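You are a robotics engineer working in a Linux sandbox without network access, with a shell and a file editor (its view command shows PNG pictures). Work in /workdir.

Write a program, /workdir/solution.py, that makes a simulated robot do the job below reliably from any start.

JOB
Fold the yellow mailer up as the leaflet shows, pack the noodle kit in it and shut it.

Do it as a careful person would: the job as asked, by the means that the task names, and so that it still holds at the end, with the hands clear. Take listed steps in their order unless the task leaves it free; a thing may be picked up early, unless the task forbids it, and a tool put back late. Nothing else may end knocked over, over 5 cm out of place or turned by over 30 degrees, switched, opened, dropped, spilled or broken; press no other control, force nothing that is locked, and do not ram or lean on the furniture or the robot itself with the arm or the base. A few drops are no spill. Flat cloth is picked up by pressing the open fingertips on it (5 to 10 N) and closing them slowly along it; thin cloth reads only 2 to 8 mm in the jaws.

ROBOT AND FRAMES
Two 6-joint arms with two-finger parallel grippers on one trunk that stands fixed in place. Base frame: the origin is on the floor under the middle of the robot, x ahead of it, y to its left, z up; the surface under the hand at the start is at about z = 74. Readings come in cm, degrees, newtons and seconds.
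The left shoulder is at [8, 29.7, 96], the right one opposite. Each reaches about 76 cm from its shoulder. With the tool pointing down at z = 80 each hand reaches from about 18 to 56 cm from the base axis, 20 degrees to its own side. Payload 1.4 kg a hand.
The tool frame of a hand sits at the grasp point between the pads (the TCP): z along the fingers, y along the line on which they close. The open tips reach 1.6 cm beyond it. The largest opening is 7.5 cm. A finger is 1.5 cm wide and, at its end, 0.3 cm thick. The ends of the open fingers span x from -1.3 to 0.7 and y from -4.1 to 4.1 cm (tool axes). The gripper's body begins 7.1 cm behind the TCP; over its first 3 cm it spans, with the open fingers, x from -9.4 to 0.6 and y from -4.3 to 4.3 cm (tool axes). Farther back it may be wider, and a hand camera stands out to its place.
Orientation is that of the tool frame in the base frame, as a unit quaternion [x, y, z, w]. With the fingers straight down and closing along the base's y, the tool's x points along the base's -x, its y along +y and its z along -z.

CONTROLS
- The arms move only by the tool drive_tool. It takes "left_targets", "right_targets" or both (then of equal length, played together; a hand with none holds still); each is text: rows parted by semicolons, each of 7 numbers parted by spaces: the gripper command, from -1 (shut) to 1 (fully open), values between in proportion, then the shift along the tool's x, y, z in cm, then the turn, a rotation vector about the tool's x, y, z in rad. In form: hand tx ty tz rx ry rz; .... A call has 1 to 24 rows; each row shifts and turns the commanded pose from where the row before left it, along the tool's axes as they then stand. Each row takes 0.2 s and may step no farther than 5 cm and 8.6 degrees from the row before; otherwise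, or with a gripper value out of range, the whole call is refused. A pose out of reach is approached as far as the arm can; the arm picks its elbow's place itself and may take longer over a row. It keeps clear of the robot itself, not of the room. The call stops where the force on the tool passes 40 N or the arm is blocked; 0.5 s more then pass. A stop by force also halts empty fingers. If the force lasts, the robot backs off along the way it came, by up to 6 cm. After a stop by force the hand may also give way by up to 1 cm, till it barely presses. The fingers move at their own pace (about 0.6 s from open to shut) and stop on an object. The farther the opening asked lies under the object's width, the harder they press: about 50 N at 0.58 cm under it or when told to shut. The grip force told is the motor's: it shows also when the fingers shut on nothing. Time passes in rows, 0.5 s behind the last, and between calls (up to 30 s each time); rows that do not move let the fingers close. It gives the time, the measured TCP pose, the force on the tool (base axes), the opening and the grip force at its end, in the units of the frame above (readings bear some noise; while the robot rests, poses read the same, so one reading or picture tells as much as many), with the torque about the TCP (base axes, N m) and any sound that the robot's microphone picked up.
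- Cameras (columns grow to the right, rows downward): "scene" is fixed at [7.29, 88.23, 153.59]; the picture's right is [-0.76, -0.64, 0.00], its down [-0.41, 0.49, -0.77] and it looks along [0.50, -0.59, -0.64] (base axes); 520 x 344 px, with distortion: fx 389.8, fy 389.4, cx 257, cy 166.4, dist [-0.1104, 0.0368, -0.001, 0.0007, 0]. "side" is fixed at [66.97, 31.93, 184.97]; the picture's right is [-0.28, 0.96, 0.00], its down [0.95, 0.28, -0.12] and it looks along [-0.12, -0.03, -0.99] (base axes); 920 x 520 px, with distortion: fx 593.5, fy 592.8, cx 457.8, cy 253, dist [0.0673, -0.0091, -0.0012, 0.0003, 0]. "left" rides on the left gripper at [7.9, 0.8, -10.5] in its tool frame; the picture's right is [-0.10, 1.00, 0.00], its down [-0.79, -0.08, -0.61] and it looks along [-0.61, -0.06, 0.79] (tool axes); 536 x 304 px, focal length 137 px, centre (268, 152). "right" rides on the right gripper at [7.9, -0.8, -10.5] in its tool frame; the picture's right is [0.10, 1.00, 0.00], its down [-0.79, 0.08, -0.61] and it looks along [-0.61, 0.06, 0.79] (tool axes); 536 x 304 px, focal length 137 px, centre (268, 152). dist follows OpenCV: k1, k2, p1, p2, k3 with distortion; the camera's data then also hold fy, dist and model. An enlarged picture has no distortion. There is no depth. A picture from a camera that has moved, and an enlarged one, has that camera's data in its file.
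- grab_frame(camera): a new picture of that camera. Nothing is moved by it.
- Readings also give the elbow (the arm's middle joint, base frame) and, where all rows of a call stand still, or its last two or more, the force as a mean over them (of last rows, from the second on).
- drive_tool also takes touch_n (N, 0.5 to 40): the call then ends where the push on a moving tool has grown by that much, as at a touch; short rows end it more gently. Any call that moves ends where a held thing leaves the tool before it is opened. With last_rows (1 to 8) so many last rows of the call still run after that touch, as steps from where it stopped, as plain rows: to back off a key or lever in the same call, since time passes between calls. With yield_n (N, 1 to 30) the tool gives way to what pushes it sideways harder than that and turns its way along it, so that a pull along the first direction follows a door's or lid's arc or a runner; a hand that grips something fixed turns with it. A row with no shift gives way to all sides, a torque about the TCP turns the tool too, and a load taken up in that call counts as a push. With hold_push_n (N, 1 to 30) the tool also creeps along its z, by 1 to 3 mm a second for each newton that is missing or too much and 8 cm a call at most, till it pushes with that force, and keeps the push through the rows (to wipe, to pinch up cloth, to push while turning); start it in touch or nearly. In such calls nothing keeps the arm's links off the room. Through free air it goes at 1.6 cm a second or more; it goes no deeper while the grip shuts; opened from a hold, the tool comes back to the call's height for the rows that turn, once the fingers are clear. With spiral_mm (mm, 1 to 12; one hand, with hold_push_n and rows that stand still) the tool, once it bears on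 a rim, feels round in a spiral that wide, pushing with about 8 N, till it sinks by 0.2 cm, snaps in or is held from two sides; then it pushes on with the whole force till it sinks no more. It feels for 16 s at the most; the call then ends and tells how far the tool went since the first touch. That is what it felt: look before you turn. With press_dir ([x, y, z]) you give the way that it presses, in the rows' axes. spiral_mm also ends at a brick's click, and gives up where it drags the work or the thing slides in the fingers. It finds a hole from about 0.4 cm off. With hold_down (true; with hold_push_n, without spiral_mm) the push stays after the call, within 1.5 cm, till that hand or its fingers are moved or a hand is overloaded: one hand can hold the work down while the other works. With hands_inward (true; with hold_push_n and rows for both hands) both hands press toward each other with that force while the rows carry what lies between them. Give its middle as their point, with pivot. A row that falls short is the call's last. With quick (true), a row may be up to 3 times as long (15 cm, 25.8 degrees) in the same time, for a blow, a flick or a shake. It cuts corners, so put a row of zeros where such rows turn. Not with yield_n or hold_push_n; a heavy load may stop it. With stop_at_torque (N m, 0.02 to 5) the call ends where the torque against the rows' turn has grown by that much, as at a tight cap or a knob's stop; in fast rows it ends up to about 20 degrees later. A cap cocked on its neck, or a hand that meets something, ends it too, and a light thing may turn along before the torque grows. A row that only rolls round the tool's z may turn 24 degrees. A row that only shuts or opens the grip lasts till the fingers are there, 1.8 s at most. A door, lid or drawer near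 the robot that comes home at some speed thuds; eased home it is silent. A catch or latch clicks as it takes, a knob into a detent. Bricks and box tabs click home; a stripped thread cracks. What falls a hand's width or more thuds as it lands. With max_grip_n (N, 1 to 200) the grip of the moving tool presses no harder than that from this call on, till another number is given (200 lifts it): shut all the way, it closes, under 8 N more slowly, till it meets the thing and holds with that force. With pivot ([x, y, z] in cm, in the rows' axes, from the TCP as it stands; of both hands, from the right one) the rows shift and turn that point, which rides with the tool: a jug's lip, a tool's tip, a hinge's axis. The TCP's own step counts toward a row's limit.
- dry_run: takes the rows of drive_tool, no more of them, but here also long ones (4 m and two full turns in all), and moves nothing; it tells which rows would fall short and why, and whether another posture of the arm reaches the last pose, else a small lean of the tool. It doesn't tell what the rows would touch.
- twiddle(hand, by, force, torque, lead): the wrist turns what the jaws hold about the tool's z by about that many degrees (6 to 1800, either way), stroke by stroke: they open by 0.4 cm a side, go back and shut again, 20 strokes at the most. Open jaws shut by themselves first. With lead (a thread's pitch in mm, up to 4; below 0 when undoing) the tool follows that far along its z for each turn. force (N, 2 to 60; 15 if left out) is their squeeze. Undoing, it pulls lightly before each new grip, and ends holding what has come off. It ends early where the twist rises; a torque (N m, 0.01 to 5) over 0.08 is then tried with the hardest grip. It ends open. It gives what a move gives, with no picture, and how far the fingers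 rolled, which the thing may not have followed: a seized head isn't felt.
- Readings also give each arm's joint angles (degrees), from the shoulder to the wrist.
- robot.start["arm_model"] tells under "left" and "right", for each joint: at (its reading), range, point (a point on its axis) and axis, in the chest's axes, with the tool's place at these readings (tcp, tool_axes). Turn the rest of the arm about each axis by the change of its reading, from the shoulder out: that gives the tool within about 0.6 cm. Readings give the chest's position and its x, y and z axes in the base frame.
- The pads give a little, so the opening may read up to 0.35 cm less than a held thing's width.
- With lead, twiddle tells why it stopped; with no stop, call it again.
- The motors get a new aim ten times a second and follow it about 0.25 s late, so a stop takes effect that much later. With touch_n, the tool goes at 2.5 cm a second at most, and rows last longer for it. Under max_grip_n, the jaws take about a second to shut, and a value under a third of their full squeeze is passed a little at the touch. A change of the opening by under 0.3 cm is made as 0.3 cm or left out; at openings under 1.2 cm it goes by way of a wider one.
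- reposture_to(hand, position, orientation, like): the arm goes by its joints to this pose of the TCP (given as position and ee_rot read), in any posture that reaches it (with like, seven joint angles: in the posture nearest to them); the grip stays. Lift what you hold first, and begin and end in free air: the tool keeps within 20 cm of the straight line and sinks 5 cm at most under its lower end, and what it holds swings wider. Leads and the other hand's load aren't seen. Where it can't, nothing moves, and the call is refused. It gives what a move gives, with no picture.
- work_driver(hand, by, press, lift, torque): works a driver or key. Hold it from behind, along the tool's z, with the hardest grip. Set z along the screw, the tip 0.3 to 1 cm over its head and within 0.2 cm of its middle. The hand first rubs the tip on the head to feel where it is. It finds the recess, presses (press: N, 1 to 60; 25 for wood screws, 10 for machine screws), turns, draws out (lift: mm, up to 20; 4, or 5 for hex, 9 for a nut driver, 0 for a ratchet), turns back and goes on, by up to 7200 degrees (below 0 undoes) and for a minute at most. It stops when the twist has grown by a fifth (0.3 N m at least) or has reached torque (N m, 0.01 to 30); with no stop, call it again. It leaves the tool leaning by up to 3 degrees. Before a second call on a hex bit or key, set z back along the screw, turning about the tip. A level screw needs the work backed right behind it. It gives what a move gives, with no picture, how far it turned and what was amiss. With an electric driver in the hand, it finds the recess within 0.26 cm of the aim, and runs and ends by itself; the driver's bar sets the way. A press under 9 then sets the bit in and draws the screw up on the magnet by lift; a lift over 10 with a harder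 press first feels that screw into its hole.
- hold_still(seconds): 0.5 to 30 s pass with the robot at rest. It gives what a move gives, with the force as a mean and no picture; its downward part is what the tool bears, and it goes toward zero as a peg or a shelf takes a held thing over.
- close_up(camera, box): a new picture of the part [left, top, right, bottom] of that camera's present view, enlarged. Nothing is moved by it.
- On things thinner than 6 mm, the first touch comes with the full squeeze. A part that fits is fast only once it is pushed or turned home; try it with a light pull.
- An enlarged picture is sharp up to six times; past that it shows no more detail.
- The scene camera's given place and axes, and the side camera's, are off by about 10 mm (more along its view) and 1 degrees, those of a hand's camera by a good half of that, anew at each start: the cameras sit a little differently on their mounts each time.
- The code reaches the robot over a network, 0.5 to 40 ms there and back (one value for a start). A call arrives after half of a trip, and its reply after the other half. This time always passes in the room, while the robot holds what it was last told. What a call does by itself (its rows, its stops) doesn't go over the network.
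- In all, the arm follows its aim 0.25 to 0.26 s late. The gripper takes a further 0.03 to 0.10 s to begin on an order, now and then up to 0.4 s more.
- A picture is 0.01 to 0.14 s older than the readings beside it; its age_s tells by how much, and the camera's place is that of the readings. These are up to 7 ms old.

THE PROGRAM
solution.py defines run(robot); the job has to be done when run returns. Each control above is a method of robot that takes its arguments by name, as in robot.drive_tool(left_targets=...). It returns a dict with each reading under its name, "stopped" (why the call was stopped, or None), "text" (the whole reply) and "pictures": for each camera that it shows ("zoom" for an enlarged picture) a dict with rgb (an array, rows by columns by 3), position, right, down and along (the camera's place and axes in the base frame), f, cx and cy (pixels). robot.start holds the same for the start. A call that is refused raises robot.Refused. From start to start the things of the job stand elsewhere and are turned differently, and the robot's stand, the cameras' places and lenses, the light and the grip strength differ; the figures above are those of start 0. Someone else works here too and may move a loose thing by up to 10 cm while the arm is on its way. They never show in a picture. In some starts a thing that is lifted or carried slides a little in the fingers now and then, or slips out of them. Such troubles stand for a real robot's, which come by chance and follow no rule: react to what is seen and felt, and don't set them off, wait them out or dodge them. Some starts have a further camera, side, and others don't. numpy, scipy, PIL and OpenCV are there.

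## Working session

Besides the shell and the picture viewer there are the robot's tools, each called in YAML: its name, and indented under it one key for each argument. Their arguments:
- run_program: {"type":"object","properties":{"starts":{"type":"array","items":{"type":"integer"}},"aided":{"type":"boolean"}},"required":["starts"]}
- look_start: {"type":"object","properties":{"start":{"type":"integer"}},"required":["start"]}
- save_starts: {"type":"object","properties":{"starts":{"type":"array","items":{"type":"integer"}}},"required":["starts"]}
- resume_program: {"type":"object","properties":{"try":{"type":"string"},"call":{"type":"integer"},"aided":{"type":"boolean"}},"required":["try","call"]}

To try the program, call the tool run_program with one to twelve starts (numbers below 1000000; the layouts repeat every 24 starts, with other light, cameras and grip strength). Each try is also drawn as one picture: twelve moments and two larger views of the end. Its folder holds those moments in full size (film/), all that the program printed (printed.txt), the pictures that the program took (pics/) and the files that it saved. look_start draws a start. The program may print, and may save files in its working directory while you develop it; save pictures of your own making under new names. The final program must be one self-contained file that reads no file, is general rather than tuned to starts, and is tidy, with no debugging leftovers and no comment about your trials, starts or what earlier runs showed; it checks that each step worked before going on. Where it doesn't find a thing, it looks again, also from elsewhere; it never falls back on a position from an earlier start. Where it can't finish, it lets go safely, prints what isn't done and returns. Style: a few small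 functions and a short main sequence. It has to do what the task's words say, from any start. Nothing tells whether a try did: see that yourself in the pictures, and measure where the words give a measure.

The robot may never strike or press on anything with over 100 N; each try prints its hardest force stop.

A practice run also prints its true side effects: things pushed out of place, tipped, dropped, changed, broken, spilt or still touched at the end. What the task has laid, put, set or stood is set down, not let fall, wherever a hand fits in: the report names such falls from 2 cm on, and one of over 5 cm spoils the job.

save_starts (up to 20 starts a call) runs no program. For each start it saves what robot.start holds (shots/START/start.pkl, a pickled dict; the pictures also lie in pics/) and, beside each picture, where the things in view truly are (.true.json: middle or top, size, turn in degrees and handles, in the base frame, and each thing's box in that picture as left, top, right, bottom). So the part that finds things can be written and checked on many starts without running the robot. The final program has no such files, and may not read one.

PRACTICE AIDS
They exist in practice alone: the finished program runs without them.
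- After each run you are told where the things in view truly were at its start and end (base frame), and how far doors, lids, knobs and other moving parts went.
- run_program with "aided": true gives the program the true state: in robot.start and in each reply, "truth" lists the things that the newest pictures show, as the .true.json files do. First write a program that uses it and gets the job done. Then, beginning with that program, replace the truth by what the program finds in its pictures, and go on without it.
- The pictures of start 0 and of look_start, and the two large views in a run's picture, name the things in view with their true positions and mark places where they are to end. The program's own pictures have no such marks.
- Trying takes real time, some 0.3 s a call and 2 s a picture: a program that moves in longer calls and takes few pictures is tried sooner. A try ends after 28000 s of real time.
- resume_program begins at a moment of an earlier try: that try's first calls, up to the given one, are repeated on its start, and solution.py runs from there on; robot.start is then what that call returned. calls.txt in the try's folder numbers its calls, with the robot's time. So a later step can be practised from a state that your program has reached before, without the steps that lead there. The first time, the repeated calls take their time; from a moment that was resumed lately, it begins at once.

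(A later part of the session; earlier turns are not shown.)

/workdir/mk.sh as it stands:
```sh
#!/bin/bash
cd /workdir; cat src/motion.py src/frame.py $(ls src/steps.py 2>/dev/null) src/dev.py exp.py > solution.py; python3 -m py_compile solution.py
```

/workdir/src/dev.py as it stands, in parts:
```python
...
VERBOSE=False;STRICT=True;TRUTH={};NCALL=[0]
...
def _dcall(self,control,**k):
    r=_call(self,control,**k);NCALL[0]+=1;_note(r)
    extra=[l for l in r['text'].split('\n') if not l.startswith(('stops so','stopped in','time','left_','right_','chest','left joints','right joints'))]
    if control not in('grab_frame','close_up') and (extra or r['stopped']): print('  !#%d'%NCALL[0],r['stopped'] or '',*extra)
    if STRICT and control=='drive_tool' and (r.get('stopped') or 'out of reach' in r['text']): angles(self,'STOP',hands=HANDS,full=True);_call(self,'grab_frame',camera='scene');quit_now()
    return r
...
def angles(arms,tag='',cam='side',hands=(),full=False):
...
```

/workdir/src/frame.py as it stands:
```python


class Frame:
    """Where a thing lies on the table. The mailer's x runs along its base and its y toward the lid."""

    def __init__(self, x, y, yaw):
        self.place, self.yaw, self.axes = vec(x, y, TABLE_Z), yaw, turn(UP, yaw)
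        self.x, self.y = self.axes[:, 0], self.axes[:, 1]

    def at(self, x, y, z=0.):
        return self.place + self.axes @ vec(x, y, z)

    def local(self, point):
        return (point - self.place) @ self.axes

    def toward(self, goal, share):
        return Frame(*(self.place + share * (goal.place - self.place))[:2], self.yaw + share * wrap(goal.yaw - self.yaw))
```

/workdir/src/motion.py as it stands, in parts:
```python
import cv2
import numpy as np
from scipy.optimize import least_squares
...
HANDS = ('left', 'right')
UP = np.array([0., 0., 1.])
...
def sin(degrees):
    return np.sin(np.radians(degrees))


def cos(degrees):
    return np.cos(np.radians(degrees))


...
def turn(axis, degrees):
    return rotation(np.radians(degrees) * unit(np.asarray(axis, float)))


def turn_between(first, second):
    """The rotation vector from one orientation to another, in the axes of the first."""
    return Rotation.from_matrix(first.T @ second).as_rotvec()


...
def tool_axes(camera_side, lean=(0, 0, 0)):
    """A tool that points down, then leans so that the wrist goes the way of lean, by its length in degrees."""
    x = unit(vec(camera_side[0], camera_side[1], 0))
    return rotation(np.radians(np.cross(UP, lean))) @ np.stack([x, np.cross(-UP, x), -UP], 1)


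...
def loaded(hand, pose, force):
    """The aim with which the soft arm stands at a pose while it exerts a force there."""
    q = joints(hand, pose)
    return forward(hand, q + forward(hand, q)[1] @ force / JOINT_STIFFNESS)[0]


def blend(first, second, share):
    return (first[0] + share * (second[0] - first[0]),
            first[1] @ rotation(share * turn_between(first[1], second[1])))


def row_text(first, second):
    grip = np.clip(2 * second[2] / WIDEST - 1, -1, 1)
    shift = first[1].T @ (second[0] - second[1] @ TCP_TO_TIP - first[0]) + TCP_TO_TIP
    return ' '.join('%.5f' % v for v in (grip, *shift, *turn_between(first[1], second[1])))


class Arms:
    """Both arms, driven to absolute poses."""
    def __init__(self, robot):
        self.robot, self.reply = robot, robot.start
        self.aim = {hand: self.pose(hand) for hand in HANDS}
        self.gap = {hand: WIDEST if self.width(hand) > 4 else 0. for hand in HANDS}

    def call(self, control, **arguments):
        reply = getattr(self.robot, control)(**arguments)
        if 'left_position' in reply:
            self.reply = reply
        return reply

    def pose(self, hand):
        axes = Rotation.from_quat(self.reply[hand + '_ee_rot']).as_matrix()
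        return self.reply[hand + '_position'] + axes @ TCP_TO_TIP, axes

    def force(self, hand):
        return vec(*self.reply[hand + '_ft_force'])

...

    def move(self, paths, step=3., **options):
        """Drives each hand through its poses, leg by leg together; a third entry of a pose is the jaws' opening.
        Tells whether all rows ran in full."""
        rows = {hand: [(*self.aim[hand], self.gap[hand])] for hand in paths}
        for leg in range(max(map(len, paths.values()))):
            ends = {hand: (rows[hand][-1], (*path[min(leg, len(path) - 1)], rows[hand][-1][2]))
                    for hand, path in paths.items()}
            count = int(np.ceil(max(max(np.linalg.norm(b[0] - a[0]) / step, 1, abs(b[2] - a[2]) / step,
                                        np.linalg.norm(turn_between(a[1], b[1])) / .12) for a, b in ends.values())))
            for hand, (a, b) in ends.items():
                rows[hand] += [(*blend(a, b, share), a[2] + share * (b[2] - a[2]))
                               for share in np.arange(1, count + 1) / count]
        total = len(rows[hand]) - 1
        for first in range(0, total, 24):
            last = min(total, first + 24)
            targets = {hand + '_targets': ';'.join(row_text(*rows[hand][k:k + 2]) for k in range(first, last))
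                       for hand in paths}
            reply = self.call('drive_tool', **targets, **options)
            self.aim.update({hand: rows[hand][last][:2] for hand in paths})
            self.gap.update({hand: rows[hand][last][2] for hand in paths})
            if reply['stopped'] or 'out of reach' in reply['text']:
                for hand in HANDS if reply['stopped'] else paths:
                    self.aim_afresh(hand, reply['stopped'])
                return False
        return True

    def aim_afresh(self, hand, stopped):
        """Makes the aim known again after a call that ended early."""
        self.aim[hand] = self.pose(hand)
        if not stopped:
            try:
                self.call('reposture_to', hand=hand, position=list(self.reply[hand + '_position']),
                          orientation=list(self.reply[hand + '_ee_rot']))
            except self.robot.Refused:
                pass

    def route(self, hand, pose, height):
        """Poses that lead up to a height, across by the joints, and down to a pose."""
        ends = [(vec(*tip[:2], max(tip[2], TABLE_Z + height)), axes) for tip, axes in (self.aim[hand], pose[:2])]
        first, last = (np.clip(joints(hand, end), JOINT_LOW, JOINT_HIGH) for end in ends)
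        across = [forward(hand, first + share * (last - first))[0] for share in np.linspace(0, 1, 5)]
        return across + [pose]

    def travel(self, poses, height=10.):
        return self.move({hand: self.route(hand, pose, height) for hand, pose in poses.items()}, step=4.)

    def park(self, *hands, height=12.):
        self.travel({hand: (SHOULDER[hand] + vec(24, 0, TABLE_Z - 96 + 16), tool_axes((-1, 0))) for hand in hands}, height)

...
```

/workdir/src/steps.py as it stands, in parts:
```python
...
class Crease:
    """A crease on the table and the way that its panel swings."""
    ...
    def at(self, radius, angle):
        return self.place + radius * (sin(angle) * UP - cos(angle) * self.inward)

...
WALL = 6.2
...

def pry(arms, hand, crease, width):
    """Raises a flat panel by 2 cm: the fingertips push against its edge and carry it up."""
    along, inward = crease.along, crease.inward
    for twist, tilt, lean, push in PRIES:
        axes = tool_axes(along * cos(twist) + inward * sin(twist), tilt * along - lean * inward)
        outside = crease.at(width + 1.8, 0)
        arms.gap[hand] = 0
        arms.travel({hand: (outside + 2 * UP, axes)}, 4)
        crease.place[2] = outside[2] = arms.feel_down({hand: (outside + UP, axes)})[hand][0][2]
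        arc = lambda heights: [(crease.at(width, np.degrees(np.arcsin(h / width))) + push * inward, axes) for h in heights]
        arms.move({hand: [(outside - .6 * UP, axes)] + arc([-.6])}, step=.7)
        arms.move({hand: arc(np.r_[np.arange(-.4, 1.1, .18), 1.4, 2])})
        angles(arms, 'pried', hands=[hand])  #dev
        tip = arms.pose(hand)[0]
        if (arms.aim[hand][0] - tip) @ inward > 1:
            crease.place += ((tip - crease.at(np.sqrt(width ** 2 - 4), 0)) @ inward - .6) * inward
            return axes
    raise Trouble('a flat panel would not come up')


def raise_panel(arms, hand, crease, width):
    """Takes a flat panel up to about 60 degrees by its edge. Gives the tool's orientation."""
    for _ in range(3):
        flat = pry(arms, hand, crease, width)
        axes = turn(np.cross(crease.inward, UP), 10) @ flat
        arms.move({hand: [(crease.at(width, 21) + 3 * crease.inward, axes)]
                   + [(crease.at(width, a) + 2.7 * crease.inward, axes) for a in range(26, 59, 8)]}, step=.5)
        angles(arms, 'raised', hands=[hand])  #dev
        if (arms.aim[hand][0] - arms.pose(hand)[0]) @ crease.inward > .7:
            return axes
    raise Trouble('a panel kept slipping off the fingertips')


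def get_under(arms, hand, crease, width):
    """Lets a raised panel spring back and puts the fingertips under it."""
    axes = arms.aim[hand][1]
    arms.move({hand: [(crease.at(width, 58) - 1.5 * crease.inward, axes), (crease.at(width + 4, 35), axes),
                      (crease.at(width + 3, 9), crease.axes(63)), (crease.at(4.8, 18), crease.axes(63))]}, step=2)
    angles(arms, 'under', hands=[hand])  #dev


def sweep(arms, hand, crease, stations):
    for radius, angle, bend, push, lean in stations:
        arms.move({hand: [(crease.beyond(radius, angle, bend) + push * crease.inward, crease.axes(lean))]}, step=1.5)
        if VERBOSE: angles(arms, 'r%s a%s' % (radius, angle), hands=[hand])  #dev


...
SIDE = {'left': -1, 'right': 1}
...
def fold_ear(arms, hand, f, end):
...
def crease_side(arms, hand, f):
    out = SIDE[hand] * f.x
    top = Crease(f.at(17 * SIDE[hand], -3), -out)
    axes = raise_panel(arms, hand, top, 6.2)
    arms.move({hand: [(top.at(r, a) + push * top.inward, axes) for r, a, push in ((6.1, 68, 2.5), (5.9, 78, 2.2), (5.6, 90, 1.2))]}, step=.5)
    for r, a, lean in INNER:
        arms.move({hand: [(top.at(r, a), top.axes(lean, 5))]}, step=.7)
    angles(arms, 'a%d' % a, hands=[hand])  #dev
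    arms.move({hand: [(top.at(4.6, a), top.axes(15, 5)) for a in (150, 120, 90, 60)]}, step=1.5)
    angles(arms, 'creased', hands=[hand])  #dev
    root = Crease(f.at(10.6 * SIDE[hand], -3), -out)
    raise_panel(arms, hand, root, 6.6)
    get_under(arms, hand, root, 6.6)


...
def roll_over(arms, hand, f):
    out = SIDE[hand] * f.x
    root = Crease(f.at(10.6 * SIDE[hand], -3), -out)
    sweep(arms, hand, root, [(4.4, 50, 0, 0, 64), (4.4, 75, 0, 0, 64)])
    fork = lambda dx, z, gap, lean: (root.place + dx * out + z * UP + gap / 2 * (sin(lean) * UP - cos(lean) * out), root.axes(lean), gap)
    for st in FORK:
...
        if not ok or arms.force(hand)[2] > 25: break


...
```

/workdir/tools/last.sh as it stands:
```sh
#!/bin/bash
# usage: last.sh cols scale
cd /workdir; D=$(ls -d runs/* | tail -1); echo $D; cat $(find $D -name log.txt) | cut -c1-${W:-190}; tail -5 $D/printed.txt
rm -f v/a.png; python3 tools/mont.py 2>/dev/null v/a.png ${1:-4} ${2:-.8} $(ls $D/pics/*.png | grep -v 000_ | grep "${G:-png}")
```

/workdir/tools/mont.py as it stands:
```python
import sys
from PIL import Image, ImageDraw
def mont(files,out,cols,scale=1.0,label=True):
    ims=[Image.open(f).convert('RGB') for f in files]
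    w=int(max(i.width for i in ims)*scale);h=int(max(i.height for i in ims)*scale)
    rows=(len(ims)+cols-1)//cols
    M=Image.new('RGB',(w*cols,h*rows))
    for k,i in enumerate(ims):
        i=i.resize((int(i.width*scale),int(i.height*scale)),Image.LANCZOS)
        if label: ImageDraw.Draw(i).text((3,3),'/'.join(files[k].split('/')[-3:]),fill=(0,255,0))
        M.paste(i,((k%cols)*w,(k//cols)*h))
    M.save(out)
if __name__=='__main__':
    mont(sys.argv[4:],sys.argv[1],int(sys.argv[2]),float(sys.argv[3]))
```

```bash
cd /workdir; grep STOP runs/052_start10/log.txt runs/055_start10/log.txt | sed 's/.*| l/l/'; python3 - <<'E'
s=open('src/motion.py').read()
a=s.index("    def move(self");b=s.index("    def route(self")
s=s[:a]+'''    def move(self, paths, step=3., **options):
        """Drives each hand through its poses, leg by leg together; a third entry of a pose is the jaws' opening.
        Tells whether all rows ran in full."""
        rows = {hand: [(*self.aim[hand], self.gap[hand])] for hand in paths}
        for leg in range(max(map(len, paths.values()))):
            ends = {hand: (rows[hand][-1], (*path[min(leg, len(path) - 1)], rows[hand][-1][2]))
                    for hand, path in paths.items()}
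            count = int(np.ceil(max(max(np.linalg.norm(b[0] - a[0]) / step, 1, abs(b[2] - a[2]) / step,
                                        np.linalg.norm(turn_between(a[1], b[1])) / .12) for a, b in ends.values())))
            for hand, (a, b) in ends.items():
                rows[hand] += [(*blend(a, b, share), a[2] + share * (b[2] - a[2]))
                               for share in np.arange(1, count + 1) / count]
        total = len(rows[hand]) - 1
        for first in range(0, total, 24):
            last = min(total, first + 24)
            targets = {hand + '_targets': ';'.join(row_text(*rows[hand][k:k + 2]) for k in range(first, last))
                       for hand in paths}
            reply = self.call('drive_tool', **targets, **options)
            self.aim.update({hand: rows[hand][last][:2] for hand in paths})
            self.gap.update({hand: rows[hand][last][2] for hand in paths})
            if reply['stopped'] or 'out of reach' in reply['text']:
                wanted = dict(self.aim)
                for hand in HANDS if reply['stopped'] else paths:
                    self.aim_afresh(hand, reply['stopped'])
                if 'left the tool' not in (reply['stopped'] or '') or self.carrying:
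                    return False
                row = first + int(re.search(r'row (\\d+)', reply['stopped']).group(1))
                return self.move({hand: rows[hand][row:] if hand in paths else [wanted[hand]] for hand in HANDS}, step, **options)
        return True

    def aim_afresh(self, hand, stopped):
        """Makes the aim known again after a call that ended early."""
        self.aim[hand] = self.pose(hand)
        if not stopped:
            try:
                self.call('reposture_to', hand=hand, position=list(self.reply[hand + '_position']),
                          orientation=list(self.reply[hand + '_ee_rot']))
            except self.robot.Refused:
                pass

'''+s[b:]
s=s.replace("self.robot, self.reply = robot, robot.start","self.robot, self.reply, self.carrying = robot, robot.start, False").replace("import cv2\n","import re\n\nimport cv2\n",1)
open('src/motion.py','w').write(s)
s=open('src/dev.py').read()
s=s.replace("and (r.get('stopped') or 'out of reach' in r['text']):","and 'left the tool' not in r['text'] and (r.get('stopped') or 'out of reach' in r['text']):")
open('src/dev.py','w').write(s)
s=open('src/steps.py').read()
s=s.replace("angles(arms, str(st), hands=[hand], cam='side')","angles(arms, str(st), hands=HANDS, cam='side')")
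open('src/steps.py','w').write(s)
E
sed -i 's/W:-190/W:-230/' tools/last.sh; ./mk.sh
```

```text
l tip(-7.3 -2.6 6.2) aim(-9.8 -3.0 4.3) F(-3 0 20) w3.86 | r tip(1.0 -3.2 0.7) aim(2.5 -3.9 -0.9) F(2 1 5)
l tip(-3.1 -7.2 3.1) aim(-2.3 -7.5 2.6) F(-2 -2 4) w0.34 | r tip(8.1 -2.9 5.7) aim(7.8 -3.0 6.5) F(1 1 2) w4.27
```

resume_program:
  try: "runs/052_start10"
  call: 133
  aided: true

```text
start 10: the program ran to its end; ended at 250 s after 71 calls; force stops 0; side effects: kit front is still touched; kit right side is still touched; kit right inner is still touched; picture: runs/056_start10/film.png
truly, at the start (base frame, cm): yellow mailer middle [37.1, 2.7, 74.1], turned -106.0 degrees; noodle kit middle [67.0, -23.2, 75.9], turned 130.0 degrees; yellow mailer inside top [37.5, 2.6, 74.2], turned -106.0 degrees; yellow mailer right inner wall middle [31.6, -16.9, 74.1], turned to 0.0 degrees (shut 90.0, open 0.0); yellow mailer right wall top middle [32.5, -13.7, 74.1], turned to 0.0 degrees (shut 90.0, open 0.0); yellow mailer right back ear middle [42.7, -12.7, 74.1], turned to 0.0 degrees (shut 90.0, open 0.0); yellow mailer right outer wall middle [33.4, -10.5, 74.1], turned to 0.0 degrees (shut 90.0, open 0.0); yellow mailer left front ear middle [31.5, 18.1, 74.1], turned to -0.0 degrees (shut 90.0, open 0.0); yellow mailer front wall middle [27.8, 5.3, 74.1], turned to 0.0 degrees (shut 90.0, open 0.0); yellow mailer left outer wall middle [40.8, 15.9, 74.1], turned to 0.0 degrees (shut 90.0, open 0.0); yellow mailer left wall top middle [41.7, 19.1, 74.1], turned to 0.0 degrees (shut 90.0, open 0.0); yellow mailer right lid wing middle [52.6, -14.3, 74.1], turned to 0.0 degrees (shut 90.0, open 0.0); yellow mailer left inner wall middle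 [42.6, 22.3, 74.1], turned to 0.0 degrees (shut 90.0, open 0.0); yellow mailer right front ear middle [24.3, -7.5, 74.1], turned to -0.0 degrees (shut 90.0, open 0.0); yellow mailer left back ear middle [49.9, 12.9, 74.1], turned to 0.0 degrees (shut 90.0, open 0.0); yellow mailer back wall middle [46.4, 0.1, 74.1], turned to -0.0 degrees (shut 90.0, open 0.0)
truly, at the end (base frame, cm): yellow mailer middle [42.1, 4.3, 74.1], turned -94.0 degrees; noodle kit middle [67.0, -23.2, 75.9], turned 130.0 degrees; yellow mailer inside top [42.5, 4.2, 74.2], turned -94.0 degrees; yellow mailer right wall top middle [41.4, -6.2, 80.5], turned to 14.4 degrees (shut 90.0, open 0.0); yellow mailer right inner wall middle [41.6, -3.8, 78.9], turned to 114.1 degrees (shut 90.0, open 0.0); yellow mailer right outer wall middle [41.4, -6.3, 77.2], turned to 90.0 degrees (shut 90.0, open 0.0); yellow mailer front wall middle [35.6, 4.7, 77.2], turned to 91.6 degrees (shut 90.0, open 0.0); yellow mailer right back ear middle [45.7, -6.4, 77.6], turned to 89.6 degrees (shut 90.0, open 0.0); yellow mailer left front ear middle [36.4, 18.0, 77.0], turned to -0.8 degrees (shut 90.0, open 0.0); yellow mailer left outer wall middle [43.0, 17.9, 74.1], turned to 0.0 degrees (shut 90.0, open 0.0); yellow mailer right lid wing middle [50.2, -8.4, 86.8], turned to -0.8 degrees (shut 90.0, open 0.0); yellow mailer back wall middle [49.3, 3.8, 77.1], turned to 78.4 degrees (shut 90.0, open 0.0); yellow mailer left wall top middle [43.2, 21.3, 74.1], turned to 0.2 degrees (shut 90.0, open 0.0); yellow mailer left back ear middle [50.2, 17.1, 77.0], turned to -0.6 degrees (shut 90.0, open 0.0); yellow mailer lid middle [51.0, 3.7, 86.6], turned to 2.5 degrees (shut 90.0, open 0.0); yellow mailer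 left inner wall middle [43.4, 24.5, 74.1], turned to -0.1 degrees (shut 90.0, open 0.0)
truly, parts that move: yellow mailer right inner wall turns from 90 (shut) to 0 (open) degrees: 0 at the start, 0 to 156.3 on the way, 114.1 at the end; yellow mailer right wall top turns from 90 (shut) to 0 (open) degrees: 0 at the start, 0 to 14.4 on the way, 14.4 at the end; yellow mailer right back ear turns from 90 (shut) to 0 (open) degrees: 0 at the start, -0.7 to 148.2 on the way, 89.6 at the end; yellow mailer right outer wall turns from 90 (shut) to 0 (open) degrees: 0 at the start, -0.2 to 90.4 on the way, 90 at the end; yellow mailer left front ear turns from 90 (shut) to 0 (open) degrees: -0 at the start, -0.9 to -0 on the way, -0.8 at the end; yellow mailer front wall turns from 90 (shut) to 0 (open) degrees: 0 at the start, 0 to 91.7 on the way, 91.6 at the end; yellow mailer left outer wall turns from 90 (shut) to 0 (open) degrees: 0 at the start, 0 to 0 on the way, 0 at the end; yellow mailer left wall top turns from 90 (shut) to 0 (open) degrees: 0 at the start, 0 to 0.3 on the way, 0.2 at the end
```

```bash
cd /workdir; G=scene tools/last.sh 4 .6 | tail -n +12
```

```text
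#45 raised: RIW=82 ROW=53 RWT=1  | r tip(13.6 -3.8 4.9) aim(11.2 -3.0 5.4) F(6 -0 6)
#47 under: ROW=22  | r tip(15.1 -3.1 1.2) aim(15.0 -3.0 1.3) F(0 -0 1)
#49 creased: M(41.8, 3.6, 74.1, -93.0, 0) BW=75 FW=91 RBE=87 RFE=87 RIW=80 ROW=20  | l tip(-3.4 -7.3 3.0) aim(-3.2 -7.4 2.6) F(-1 -2 12) w0.37
#53 (1.5, 4.4, 5.3, 64): M(41.9, 3.9, 74.1, -93.0, 0) RFE=90 RIW=83 ROW=69  | l tip(-3.2 -7.3 3.0) aim(-2.8 -7.5 2.6) F(-2 -3 12) w0.34 | r tip(11.3 -3.1 6.3) aim(11.2 -3.1 6.8) F(0 0 -0) w5.33
#55 (0, 5, 5.8, 60): ROW=80  | l tip(-3.2 -7.3 3.0) aim(-2.8 -7.5 2.6) F(-1 -2 12) w0.34 | r tip(9.5 -3.2 7.0) aim(9.5 -3.1 7.5) F(1 -1 -1) w5.65
#57 (-1.8, 4.8, 5.8, 58): M(42.0, 4.2, 74.1, -93.0, 0) RBE=90 ROW=90  | l tip(-3.2 -7.3 3.0) aim(-2.5 -7.6 2.6) F(0 0 15) w0.33 | r tip(8.4 -3.1 6.4) aim(7.9 -3.2 7.3) F(8 -1 3) w5.67
#59 (-1.6, 4.6, 5.4, 45): RIW=91 RWT=2  | l tip(-3.2 -7.3 3.0) aim(-2.5 -7.6 2.6) F(-0 -1 15) w0.33 | r tip(7.9 -3.1 5.9) aim(7.7 -3.2 6.5) F(1 2 -0) w5.36
  !#60 stopped in row 2 (right hand): the held thing left the tool; the commanded pose is now the measured one
#62 (-1.4, 4.4, 4.4, 36): M(42.1, 4.3, 74.1, -94.0, 0) RIW=100  | l tip(-3.1 -7.2 3.0) aim(-2.3 -7.7 2.6) F(-1 -1 11) w0.32 | r tip(8.1 -3.0 5.8) aim(8.2 -3.1 5.7) F(2 -0 4) w4.31
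#64 (-1.2, 4.2, 3.6, 26): RIW=104 RWT=6  | l tip(-3.1 -7.2 3.0) aim(-2.3 -7.7 2.6) F(-0 -2 13) w0.32 | r tip(8.1 -3.0 5.6) aim(8.6 -3.1 5.0) F(5 -1 11) w3.62
#66 (-1, 3.8, 2.8, 16): BW=77 RIW=108 RWT=9  | l tip(-3.1 -7.2 3.0) aim(-2.3 -7.7 2.6) F(-1 -1 9) w0.32 | r tip(8.1 -3.0 5.3) aim(9.0 -3.1 4.2) F(7 -1 23) w3.14
#68 (-0.8, 3.4, 1.8, 8): RIW=111 RWT=13  | l tip(-3.1 -7.2 3.0) aim(-2.3 -7.7 2.6) F(1 -1 12) w0.32 | r tip(8.1 -3.0 5.0) aim(9.7 -3.1 3.5) F(4 -1 24) w2.90
  !#69  right hand out of reach, approached as far as the arm can: row 1 (row 1: the arm would meet the other arm; short by 0.5 cm and 4.0 degrees)
#70 STOP: M(42.1, 4.3, 74.1, -94.0, 0) BW=78 FW=92 L=2 RBE=90 RFE=90 RIW=114 ROW=90 RWT=14  | l tip(-3.1 -7.2 3.0) aim(-2.3 -7.7 2.6) F(-1 -1 12) w0.32 | r tip(8.3 -3.0 5.0) aim(9.7 -3.1 3.5) F(3 -1 25) w2.62
TROUBLE stop
```

```bash
cd /workdir; python3 - <<'E'
s=open('src/steps.py').read()
a=s.index("FORK = ")
s=s[:a]+'''FORK = [(1.5, 4.4, 5.3, 64), (0, 5, 5.8, 60), (-1.1, 4.8, 5.8, 56), (-1.3, 4.6, 5.4, 45), (-1.3, 4.4, 4.4, 36), (-1.2, 4.2, 3.6, 26), (-1, 3.8, 2.8, 16), (-.8, 3.4, 1.8, 8),
        (-.5, 3, 0, 0), (-.1, 2.4, 0, 0), (0, 1.8, 0, 0), (1, 1.8, 2.5, 0), (1, 9, 2.5, 0)]


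def wall_grip(hand, f, lean):
    """The pose in which a hand pinches the front wall, which then leans inward by so many degrees."""
    out = SIDE[hand] * f.x
    return f.at(4.5 * SIDE[hand], -6.6 + 3.2 * sin(lean), 3.2), tool_axes(out, 18 * out + lean * f.y)


def ear_grip(hand, f, lean):
    """The pose in which a hand pinches its back ear, whose wall then leans inward by so many degrees."""
    tip = f.at(10.7 * SIDE[hand], 6.6 - 4.2 * cos(lean) - 2.5 * sin(lean), 2.5 * cos(lean) - 4.2 * sin(lean))
    return tip, tool_axes(-f.y, -(42 + lean) * f.y)


def pinch(arms, hand, pose):
    """Comes down over an upright panel and shuts the jaws on it."""
    tip, axes = pose
    arms.gap[hand] = 4.5
    arms.travel({hand: (tip + 6 * UP, axes)}, 10)
    arms.move({hand: [pose, pose + (0,), pose]}, max_grip_n=25)


def brace(arms, hand, pose, force=12.):
    arms.move({hand: [loaded(hand, pose, -force * UP)]}, step=1)


def release(arms, hand, pose):
    tip, axes = pose
    arms.move({hand: [pose, (tip + .2 * UP, axes, 3), (tip + .2 * UP, axes), (tip + 8 * UP, axes)]}, step=2)
'''
open('src/steps.py','w').write(s)
E
cat > exp.py <<'E'
def main(robot):
    global VERBOSE
    arms=Arms(robot);f=angles(arms,'start',hands=['left'])
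    tip,axes=arms.pose('left');held=(tip-.4*UP,axes)
    brace(arms,'left',held);f=angles(arms,'braced',hands=['left'])
    for end in (-1,1): fold_ear(arms,'right',f,end)
    release(arms,'left',held);arms.park('left');f=angles(arms,'right ears')
    held=wall_grip('right',f,-5);pinch(arms,'right',held);brace(arms,'right',held);f=angles(arms,'braced',hands=['right'])
    for end in (-1,1): fold_ear(arms,'left',f,end)
    crease_side(arms,'left',f)
    release(arms,'right',held)
    f=angles(arms,'creased',full=True)
    pinch(arms,'right',ear_grip('right',f,-14));angles(arms,'pinched',hands=['right'])
    arms.move({'right':[ear_grip('right',f,0)]},step=.5)
    held=ear_grip('right',f,3);brace(arms,'right',held,14);f=angles(arms,'braced',hands=['right'])
    roll_over(arms,'left',f)
    angles(arms,'end');arms.call('grab_frame',camera='scene')
E
sed -i "s/angles(arms, str(st), hands=HANDS, cam='side')/angles(arms, str(st), hands=[hand], cam='side')/" src/steps.py; ./mk.sh
```

```text
(no output)
```

resume_program:
  try: "runs/052_start10"
  call: 133
  aided: true

```text
start 10: the program ran to its end; ended at 329 s after 113 calls; force stops 0; side effects: kit right back ear is still touched; kit right front ear is still touched; picture: runs/057_start10/film.png
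truly, at the start (base frame, cm): yellow mailer middle [37.1, 2.7, 74.1], turned -106.0 degrees; noodle kit middle [67.0, -23.2, 75.9], turned 130.0 degrees; yellow mailer inside top [37.5, 2.6, 74.2], turned -106.0 degrees; yellow mailer right inner wall middle [31.6, -16.9, 74.1], turned to 0.0 degrees (shut 90.0, open 0.0); yellow mailer right wall top middle [32.5, -13.7, 74.1], turned to 0.0 degrees (shut 90.0, open 0.0); yellow mailer right back ear middle [42.7, -12.7, 74.1], turned to 0.0 degrees (shut 90.0, open 0.0); yellow mailer right outer wall middle [33.4, -10.5, 74.1], turned to 0.0 degrees (shut 90.0, open 0.0); yellow mailer left front ear middle [31.5, 18.1, 74.1], turned to -0.0 degrees (shut 90.0, open 0.0); yellow mailer front wall middle [27.8, 5.3, 74.1], turned to 0.0 degrees (shut 90.0, open 0.0); yellow mailer left outer wall middle [40.8, 15.9, 74.1], turned to 0.0 degrees (shut 90.0, open 0.0); yellow mailer left wall top middle [41.7, 19.1, 74.1], turned to 0.0 degrees (shut 90.0, open 0.0); yellow mailer right lid wing middle [52.6, -14.3, 74.1], turned to 0.0 degrees (shut 90.0, open 0.0); yellow mailer left inner wall middle [42.6, 22.3, 74.1], turned to 0.0 degrees (shut 90.0, open 0.0); yellow mailer right front ear middle [24.3, -7.5, 74.1], turned to -0.0 degrees (shut 90.0, open 0.0); yellow mailer left back ear middle [49.9, 12.9, 74.1], turned to 0.0 degrees (shut 90.0, open 0.0); yellow mailer back wall middle [46.4, 0.1, 74.1], turned to -0.0 degrees (shut 90.0, open 0.0)
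truly, at the end (base frame, cm): yellow mailer middle [41.0, -2.0, 74.1], turned -85.0 degrees; noodle kit middle [67.0, -23.2, 75.9], turned 130.0 degrees; yellow mailer inside top [41.4, -2.0, 74.2], turned -85.0 degrees; yellow mailer right back ear middle [46.4, -11.0, 77.6], turned to 107.8 degrees (shut 90.0, open 0.0); yellow mailer left inner wall middle [39.8, 10.9, 81.7], turned to 75.2 degrees (shut 90.0, open 0.0); yellow mailer right front ear middle [38.2, -12.1, 77.1], turned to 101.8 degrees (shut 90.0, open 0.0); yellow mailer right outer wall middle [42.3, -15.7, 74.1], turned to 0.7 degrees (shut 90.0, open 0.0); yellow mailer left outer wall middle [39.8, 10.5, 76.5], turned to 50.4 degrees (shut 90.0, open 0.0); yellow mailer left front ear middle [36.3, 7.4, 77.1], turned to 100.8 degrees (shut 90.0, open 0.0); yellow mailer right wall top middle [42.6, -19.0, 74.2], turned to 0.1 degrees (shut 90.0, open 0.0); yellow mailer left back ear middle [44.4, 9.0, 77.7], turned to 84.3 degrees (shut 90.0, open 0.0); yellow mailer back wall middle [48.3, -1.3, 77.1], turned to 76.2 degrees (shut 90.0, open 0.0); yellow mailer left lid wing middle [49.3, 10.9, 86.7], turned to -0.3 degrees (shut 90.0, open 0.0); yellow mailer right inner wall middle [42.9, -22.2, 74.2], turned to 0.1 degrees (shut 90.0, open 0.0); yellow mailer front wall middle [34.3, -2.7, 77.2], turned to 88.4 degrees (shut 90.0, open 0.0); yellow mailer right lid wing middle [51.6, -13.2, 86.7], turned to -0.1 degrees (shut 90.0, open 0.0)
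truly, parts that move: yellow mailer right inner wall turns from 90 (shut) to 0 (open) degrees: 0 at the start, 0 to 0.1 on the way, 0.1 at the end; yellow mailer right wall top turns from 90 (shut) to 0 (open) degrees: 0 at the start, 0 to 0.1 on the way, 0.1 at the end; yellow mailer right back ear turns from 90 (shut) to 0 (open) degrees: 0 at the start, -0.7 to 147.6 on the way, 107.8 at the end; yellow mailer right outer wall turns from 90 (shut) to 0 (open) degrees: 0 at the start, 0 to 3.5 on the way, 0.7 at the end; yellow mailer left front ear turns from 90 (shut) to 0 (open) degrees: -0 at the start, -0.9 to 172 on the way, 100.8 at the end; yellow mailer front wall turns from 90 (shut) to 0 (open) degrees: 0 at the start, 0 to 88.4 on the way, 88.4 at the end; yellow mailer left outer wall turns from 90 (shut) to 0 (open) degrees: 0 at the start, -0.1 to 93.8 on the way, 50.4 at the end; yellow mailer left wall top turns from 90 (shut) to 0 (open) degrees: 0 at the start, 0 to 10.3 on the way, 1 at the end
```

```bash
cd /workdir; G=scene tools/last.sh 4 .6
```

```text
runs/057_start10
#1 start: M(42.0, 3.4, 74.3, -91.0, 1) BW=78 FW=86 L=2  | l tip(-3.1 -7.5 3.7) aim(-3.1 -7.5 3.7) F(2 1 -0) w0.12
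#3 braced: M(41.9, 3.4, 74.1, -91.0, 0)  | l tip(-3.2 -7.7 3.2) aim(-3.6 -8.5 2.4) F(-1 -0 17) w0.12
#7 ear: RFE=148  | r tip(6.9 -4.8 2.1) aim(6.8 -4.6 2.4) F(0 1 -0)
#12 ear: BW=77 RBE=148 RFE=87  | r tip(6.9 4.2 2.1) aim(6.8 4.6 2.4) F(1 -0 1)
#16 right ears: RBE=87 
#21 braced: M(41.8, 3.2, 74.1, -94.0, 0)  | r tip(4.9 -7.1 2.4) aim(5.9 -7.7 2.0) F(1 -1 19) w0.14
#25 ear: LFE=155  | l tip(-7.0 -4.8 2.3) aim(-6.8 -4.6 2.4) F(-1 -0 -0)
#30 ear: LBE=144 LFE=91  | l tip(-7.0 4.1 2.2) aim(-6.8 4.6 2.4) F(-1 -1 0)
#41 pried: LBE=84 LIW=10 LWT=9  | l tip(-22.5 -3.4 1.9) aim(-19.8 -3.0 1.8) F(-8 2 0)
#43 raised: LIW=45  | l tip(-20.2 -3.4 5.1) aim(-17.8 -3.0 5.1) F(-5 1 6)
#49 a158: LIW=152  | l tip(-13.7 -3.4 1.4) aim(-13.3 -3.0 1.4) F(0 0 2)
#51 creased: LIW=77 LWT=1  | l tip(-19.8 -3.2 3.9) aim(-19.6 -3.0 3.8) F(0 -0 0)
  !#54  the left forearm leant on something, up to 6 N
  !#55  the left forearm leant on something, up to 10 N
  !#56  the left forearm leant on something, up to 11 N
#58 pried: M(42.0, 2.8, 74.1, -95.0, 0) BW=70 LIW=124 LWT=4  | l tip(-14.6 -4.0 2.8) aim(-14.0 -3.5 3.0) F(-1 -1 -1)
#71 pried: LIW=100 LOW=19  | l tip(-16.1 -4.1 1.8) aim(-13.6 -3.5 2.0) F(-6 1 0)
#73 raised: LIW=79 LOW=55 LWT=0  | l tip(-13.5 -4.1 5.2) aim(-11.3 -3.4 5.6) F(-6 -0 7)
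#75 under: LOW=24  | l tip(-15.3 -4.0 1.4) aim(-15.0 -3.5 1.4) F(-1 0 -2)
#77 creased: M(42.0, 2.8, 74.1, -95.0, 0) BW=70 FW=86 L=2 LBE=84 LFE=91 LIW=78 LOW=24 RBE=86 RFE=86 
#80 pinched: M(41.6, 1.2, 74.1, -93.0, 0) RBE=94  | r tip(9.0 2.7 3.1) aim(9.2 3.1 3.4) F(0 -0 0) w0.14
#83 braced: M(41.8, 1.1, 74.1, -92.0, 0) BW=76  | r tip(9.1 2.0 2.0) aim(10.5 -1.1 -0.4) F(0 -3 27) w0.15
#87 (1.5, 4.4, 5.3, 64): M(41.8, 1.0, 74.5, -92.0, 2) LBE=100 LFE=138 LOW=92 RBE=97 ROW=2  | l tip(-11.7 -3.1 5.8) aim(-11.0 -3.0 6.8) F(-5 0 -4) w5.22
#89 (0, 5, 5.8, 60): M(41.8, 0.0, 74.7, -90.0, 3) FW=87 LBE=105 LFE=171 RBE=102 RFE=93  | l tip(-11.4 -3.0 6.1) aim(-10.3 -2.7 7.5) F(-11 -3 -1) w5.68
#91 (-1.1, 4.8, 5.8, 56): M(41.5, -1.5, 74.4, -87.0, 2) LBE=98 RBE=107 RFE=100  | l tip(-11.8 -2.8 5.8) aim(-10.7 -1.9 7.2) F(-10 -2 -1) w5.68
#93 (-1.3, 4.6, 5.4, 45): M(41.1, -2.0, 74.1, -85.0, 0) RFE=101 ROW=1  | l tip(-12.0 -2.5 5.5) aim(-10.7 -1.1 6.5) F(-12 -2 3) w5.31
#95 (-1.3, 4.4, 4.4, 36):  | l tip(-11.7 -2.3 5.3) aim(-10.9 -1.1 5.7) F(-8 -2 5) w4.33
#97 (-1.2, 4.2, 3.6, 26): LBE=91 LFE=107 LIW=76 LOW=91  | l tip(-11.6 -1.6 4.7) aim(-11.1 -1.1 5.0) F(-1 -1 1) w3.59
#99 (-1, 3.8, 2.8, 16): LBE=88 LFE=101 LOW=86  | l tip(-11.9 -1.3 4.1) aim(-11.6 -1.0 4.2) F(-2 -0 1) w2.83
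#101 (-0.8, 3.4, 1.8, 8): LOW=82  | l tip(-12.4 -1.3 3.5) aim(-12.2 -0.9 3.5) F(-0 -0 1) w1.83
#103 (-0.5, 3, 0, 0): LBE=84 LOW=66  | l tip(-13.6 -1.2 2.9) aim(-13.4 -0.8 3.0) F(-2 -2 0)
#105 (-0.1, 2.4, 0, 0):  | l tip(-14.2 -1.1 2.3) aim(-13.8 -0.7 2.4) F(-1 -1 2)
#107 (0, 1.8, 0, 0): LOW=68  | l tip(-14.3 -0.9 1.7) aim(-13.9 -0.6 1.8) F(-1 -1 2)
#109 (1, 1.8, 2.5, 0): LBE=88 LOW=83  | l tip(-14.1 -1.0 1.6) aim(-13.7 -0.6 1.8) F(-1 -1 1) w2.48
#111 (1, 9, 2.5, 0): LBE=84 LOW=50  | l tip(-13.9 -0.9 8.7) aim(-13.7 -0.6 9.0) F(-1 -0 -1) w2.49
#112 end: 
```

```bash
cd /workdir; python3 - <<'E'
s=open('src/steps.py').read()
s=s.replace("def pry(arms, hand, crease, width):","def pry(arms, hand, crease, width, back=0):").replace("tilt * along - lean * inward)","(tilt + back) * along - lean * inward)")
s=s.replace("def raise_panel(arms, hand, crease, width):","def raise_panel(arms, hand, crease, width, back=0):").replace("flat = pry(arms, hand, crease, width)","flat = pry(arms, hand, crease, width, back)")
a=s.index("    root = Crease(f.at(10.6 * SIDE[hand], -3), -out)\n    raise_panel");b=s.index("def wall_grip")
s=s[:a]+'''

def raise_side(arms, hand, f):
    root = Crease(f.at(10.6 * SIDE[hand], -4), -SIDE[hand] * f.x)
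    raise_panel(arms, hand, root, 6.6, 14)
    get_under(arms, hand, root, 6.6)


INNER = ((4.9, 110, 0), (4.5, 128, 5), (4.3, 145, 10), (4.3, 162, 12))


def roll_over(arms, hand, f):
    out = SIDE[hand] * f.x
    root = Crease(f.at(10.6 * SIDE[hand], -3), -out)
    sweep(arms, hand, root, [(5, 35, 0, 0, 64), (5.2, 52, 0, 0, 64)])
    fork = lambda dx, z, gap, lean: (root.place + dx * out + z * UP + gap / 2 * (sin(lean) * UP - cos(lean) * out), root.axes(lean), gap)
    for st in FORK:
        ok = arms.move({hand: [fork(*st)]}, step=1, max_grip_n=25)
        angles(arms, str(st), hands=[hand], cam='side')  #dev
        if not ok or arms.force(hand)[2] > 25: break


FORK = [(3.2, 4.2, 5.3, 64), (1.5, 4.8, 5.5, 64), (0, 5, 5.8, 60), (-1.1, 4.8, 5.8, 56), (-1.3, 4.6, 5.4, 45), (-1.3, 4.4, 4.4, 36), (-1.2, 4.2, 3.6, 26), (-1, 3.8, 2.8, 16), (-.8, 3.4, 1.8, 8),
        (-.5, 3, 0, 0), (-.1, 2.4, 0, 0), (0, 1.8, 0, 0), (1, 1.8, 2.5, 0), (1, 9, 2.5, 0)]


def lid_grip(hand, f, wall, lid):
    """The pose in which a hand pinches the lid and its tuck from above, with the back wall and the lid at these slopes."""
    out = SIDE[hand] * f.x
    tip = f.at(4 * SIDE[hand], 6.6 + WALL * cos(wall) + 11 * cos(lid), WALL * sin(wall) + 11 * sin(lid))
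    return tip, turn(f.x, lid - 90) @ tool_axes(out)


'''+s[b:]
s=s.replace("""    arms.travel({hand: (tip + 6 * UP, axes)}, 10)""","""    arms.travel({hand: (tip - depth * axes[:, 2], axes)}, height)""").replace("def pinch(arms, hand, pose):","def pinch(arms, hand, pose, depth=6., height=10., gap=4.5):").replace("arms.gap[hand] = 4.5","arms.gap[hand] = gap")
open('src/steps.py','w').write(s)
E
cat > exp.py <<'E'
def main(robot):
    global VERBOSE
    arms=Arms(robot);f=angles(arms,'start',hands=HANDS,full=True)
    raise_side(arms,'left',f)
    tip,axes=arms.pose('right');release(arms,'right',(tip+.7*UP,axes))
    f=angles(arms,'raised',full=True)
    w=TRUTH['back wall']['now'];l=w+TRUTH['lid']['now']
    pinch(arms,'right',lid_grip('right',f,w,l),10,27,7);angles(arms,'pinched',hands=['right'])
    arms.move({'right':[loaded('right',lid_grip('right',f,w,l),-6*UP),loaded('right',lid_grip('right',f,92,80),-7*UP-2.5*f.y)]},step=.5)
    f=angles(arms,'braced',hands=['right'])
    roll_over(arms,'left',f)
    angles(arms,'end');arms.call('grab_frame',camera='scene')
E
./mk.sh
```

```text
(no output)
```

resume_program:
  try: "runs/057_start10"
  call: 184
  aided: true

```text
start 10: the program ran to its end; ended at 289 s after 18 calls; force stops 0; side effects: kit lid is still touched; picture: runs/058_start10/film.png
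truly, at the start (base frame, cm): yellow mailer middle [37.1, 2.7, 74.1], turned -106.0 degrees; noodle kit middle [67.0, -23.2, 75.9], turned 130.0 degrees; yellow mailer inside top [37.5, 2.6, 74.2], turned -106.0 degrees; yellow mailer right inner wall middle [31.6, -16.9, 74.1], turned to 0.0 degrees (shut 90.0, open 0.0); yellow mailer right wall top middle [32.5, -13.7, 74.1], turned to 0.0 degrees (shut 90.0, open 0.0); yellow mailer right back ear middle [42.7, -12.7, 74.1], turned to 0.0 degrees (shut 90.0, open 0.0); yellow mailer right outer wall middle [33.4, -10.5, 74.1], turned to 0.0 degrees (shut 90.0, open 0.0); yellow mailer left front ear middle [31.5, 18.1, 74.1], turned to -0.0 degrees (shut 90.0, open 0.0); yellow mailer front wall middle [27.8, 5.3, 74.1], turned to 0.0 degrees (shut 90.0, open 0.0); yellow mailer left outer wall middle [40.8, 15.9, 74.1], turned to 0.0 degrees (shut 90.0, open 0.0); yellow mailer left wall top middle [41.7, 19.1, 74.1], turned to 0.0 degrees (shut 90.0, open 0.0); yellow mailer right lid wing middle [52.6, -14.3, 74.1], turned to 0.0 degrees (shut 90.0, open 0.0); yellow mailer left inner wall middle [42.6, 22.3, 74.1], turned to 0.0 degrees (shut 90.0, open 0.0); yellow mailer right front ear middle [24.3, -7.5, 74.1], turned to -0.0 degrees (shut 90.0, open 0.0); yellow mailer left back ear middle [49.9, 12.9, 74.1], turned to 0.0 degrees (shut 90.0, open 0.0); yellow mailer back wall middle [46.4, 0.1, 74.1], turned to -0.0 degrees (shut 90.0, open 0.0)
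truly, at the end (base frame, cm): yellow mailer middle [42.0, 2.8, 74.4], turned -92.0 degrees; noodle kit middle [67.0, -23.2, 75.9], turned 130.0 degrees; yellow mailer inside top [42.4, 2.8, 74.5], turned -92.0 degrees; yellow mailer left outer wall middle [42.6, 16.2, 75.8], turned to 25.3 degrees (shut 90.0, open 0.0); yellow mailer left inner wall middle [43.0, 18.7, 80.2], turned to 77.6 degrees (shut 90.0, open 0.0); yellow mailer right lid wing middle [53.9, -9.8, 85.7], turned to -0.1 degrees (shut 90.0, open 0.0); yellow mailer left front ear middle [38.7, 13.3, 77.8], turned to 91.2 degrees (shut 90.0, open 0.0); yellow mailer lid middle [54.3, 2.3, 85.4], turned to 1.9 degrees (shut 90.0, open 0.0); yellow mailer right back ear middle [46.9, -7.9, 78.1], turned to 86.2 degrees (shut 90.0, open 0.0); yellow mailer left back ear middle [47.8, 13.2, 78.1], turned to 84.3 degrees (shut 90.0, open 0.0); yellow mailer tuck flap middle [58.1, 2.1, 93.9], turned to 3.0 degrees (shut 90.0, open 0.0); yellow mailer back wall middle [50.0, 2.5, 76.9], turned to 65.2 degrees (shut 90.0, open 0.0); yellow mailer right front ear middle [37.8, -7.5, 77.8], turned to 86.5 degrees (shut 90.0, open 0.0); yellow mailer front wall middle [35.3, 3.1, 77.8], turned to 85.5 degrees (shut 90.0, open 0.0); yellow mailer right outer wall middle [41.4, -10.9, 74.4], turned to 0.2 degrees (shut 90.0, open 0.0); yellow mailer right wall top middle [41.3, -14.2, 74.4], turned to -0.0 degrees (shut 90.0, open 0.0)
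truly, parts that move: yellow mailer right inner wall turns from 90 (shut) to 0 (open) degrees: 0 at the start, 0 to 0 on the way, -0 at the end; yellow mailer right wall top turns from 90 (shut) to 0 (open) degrees: 0 at the start, 0 to 0 on the way, -0 at the end; yellow mailer right back ear turns from 90 (shut) to 0 (open) degrees: 0 at the start, -0.7 to 147.6 on the way, 86.2 at the end; yellow mailer right outer wall turns from 90 (shut) to 0 (open) degrees: 0 at the start, 0 to 1 on the way, 0.2 at the end; yellow mailer left front ear turns from 90 (shut) to 0 (open) degrees: -0 at the start, -0.9 to 155.3 on the way, 91.2 at the end; yellow mailer front wall turns from 90 (shut) to 0 (open) degrees: 0 at the start, 0 to 87.4 on the way, 85.5 at the end; yellow mailer left outer wall turns from 90 (shut) to 0 (open) degrees: 0 at the start, -0.1 to 58 on the way, 25.3 at the end; yellow mailer left wall top turns from 90 (shut) to 0 (open) degrees: 0 at the start, 0 to 10.3 on the way, 0.4 at the end
```

```bash
cd /workdir; G=scene tools/last.sh 4 .6
```

```text
runs/058_start10
#1 start: M(41.8, 3.1, 74.1, -94.0, 0) BW=77 FW=87 LBE=84 LFE=91 LIW=77 RBE=86 RFE=86  | l tip(-19.8 -3.1 3.9) aim(-19.8 -3.1 3.9) F(1 -0 -0) | r tip(4.9 -7.1 2.4) aim(4.9 -7.1 2.4) F(1 -1 20) w0.14
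#9 pried: LIW=97 LOW=19 LWT=4  | l tip(-16.0 -4.5 2.2) aim(-13.7 -4.0 2.3) F(-6 -0 1)
#11 raised: LIW=79 LOW=58 LWT=0  | l tip(-13.2 -4.5 5.7) aim(-11.1 -4.0 5.9) F(-6 -1 7)
#13 under: LOW=27  | l tip(-14.7 -4.3 1.7) aim(-14.8 -4.0 1.8) F(-1 1 -1)
#15 raised: M(41.8, 3.0, 74.1, -94.0, 0) FW=86 L=2 LBE=84 LFE=91 LIW=78 LOW=27 RBE=86 RFE=86 
  !slack right 5 -23 [ 32.  63.  14. 111.  -6. -54.]
  !#16  right hand out of reach, approached as far as the arm can: row 13 (row 13: joint 4 at its end (1 is at the shoulder); short by 4.1 cm and 5.0 degrees)
#17 STOP: M(41.8, 3.0, 74.6, -93.0, 4) BW=65 FW=86 L=2 LBE=84 LFE=91 LIW=78 LOW=25 RBE=86 RFE=86 TF=3  | l tip(-14.9 -4.1 1.7) aim(-15.0 -3.7 1.8) F(-1 1 -1) | r tip(5.2 10.7 15.0) aim(4.7 -7.2 11.1) F(2 -3 -3) w6.98
TROUBLE stop
```

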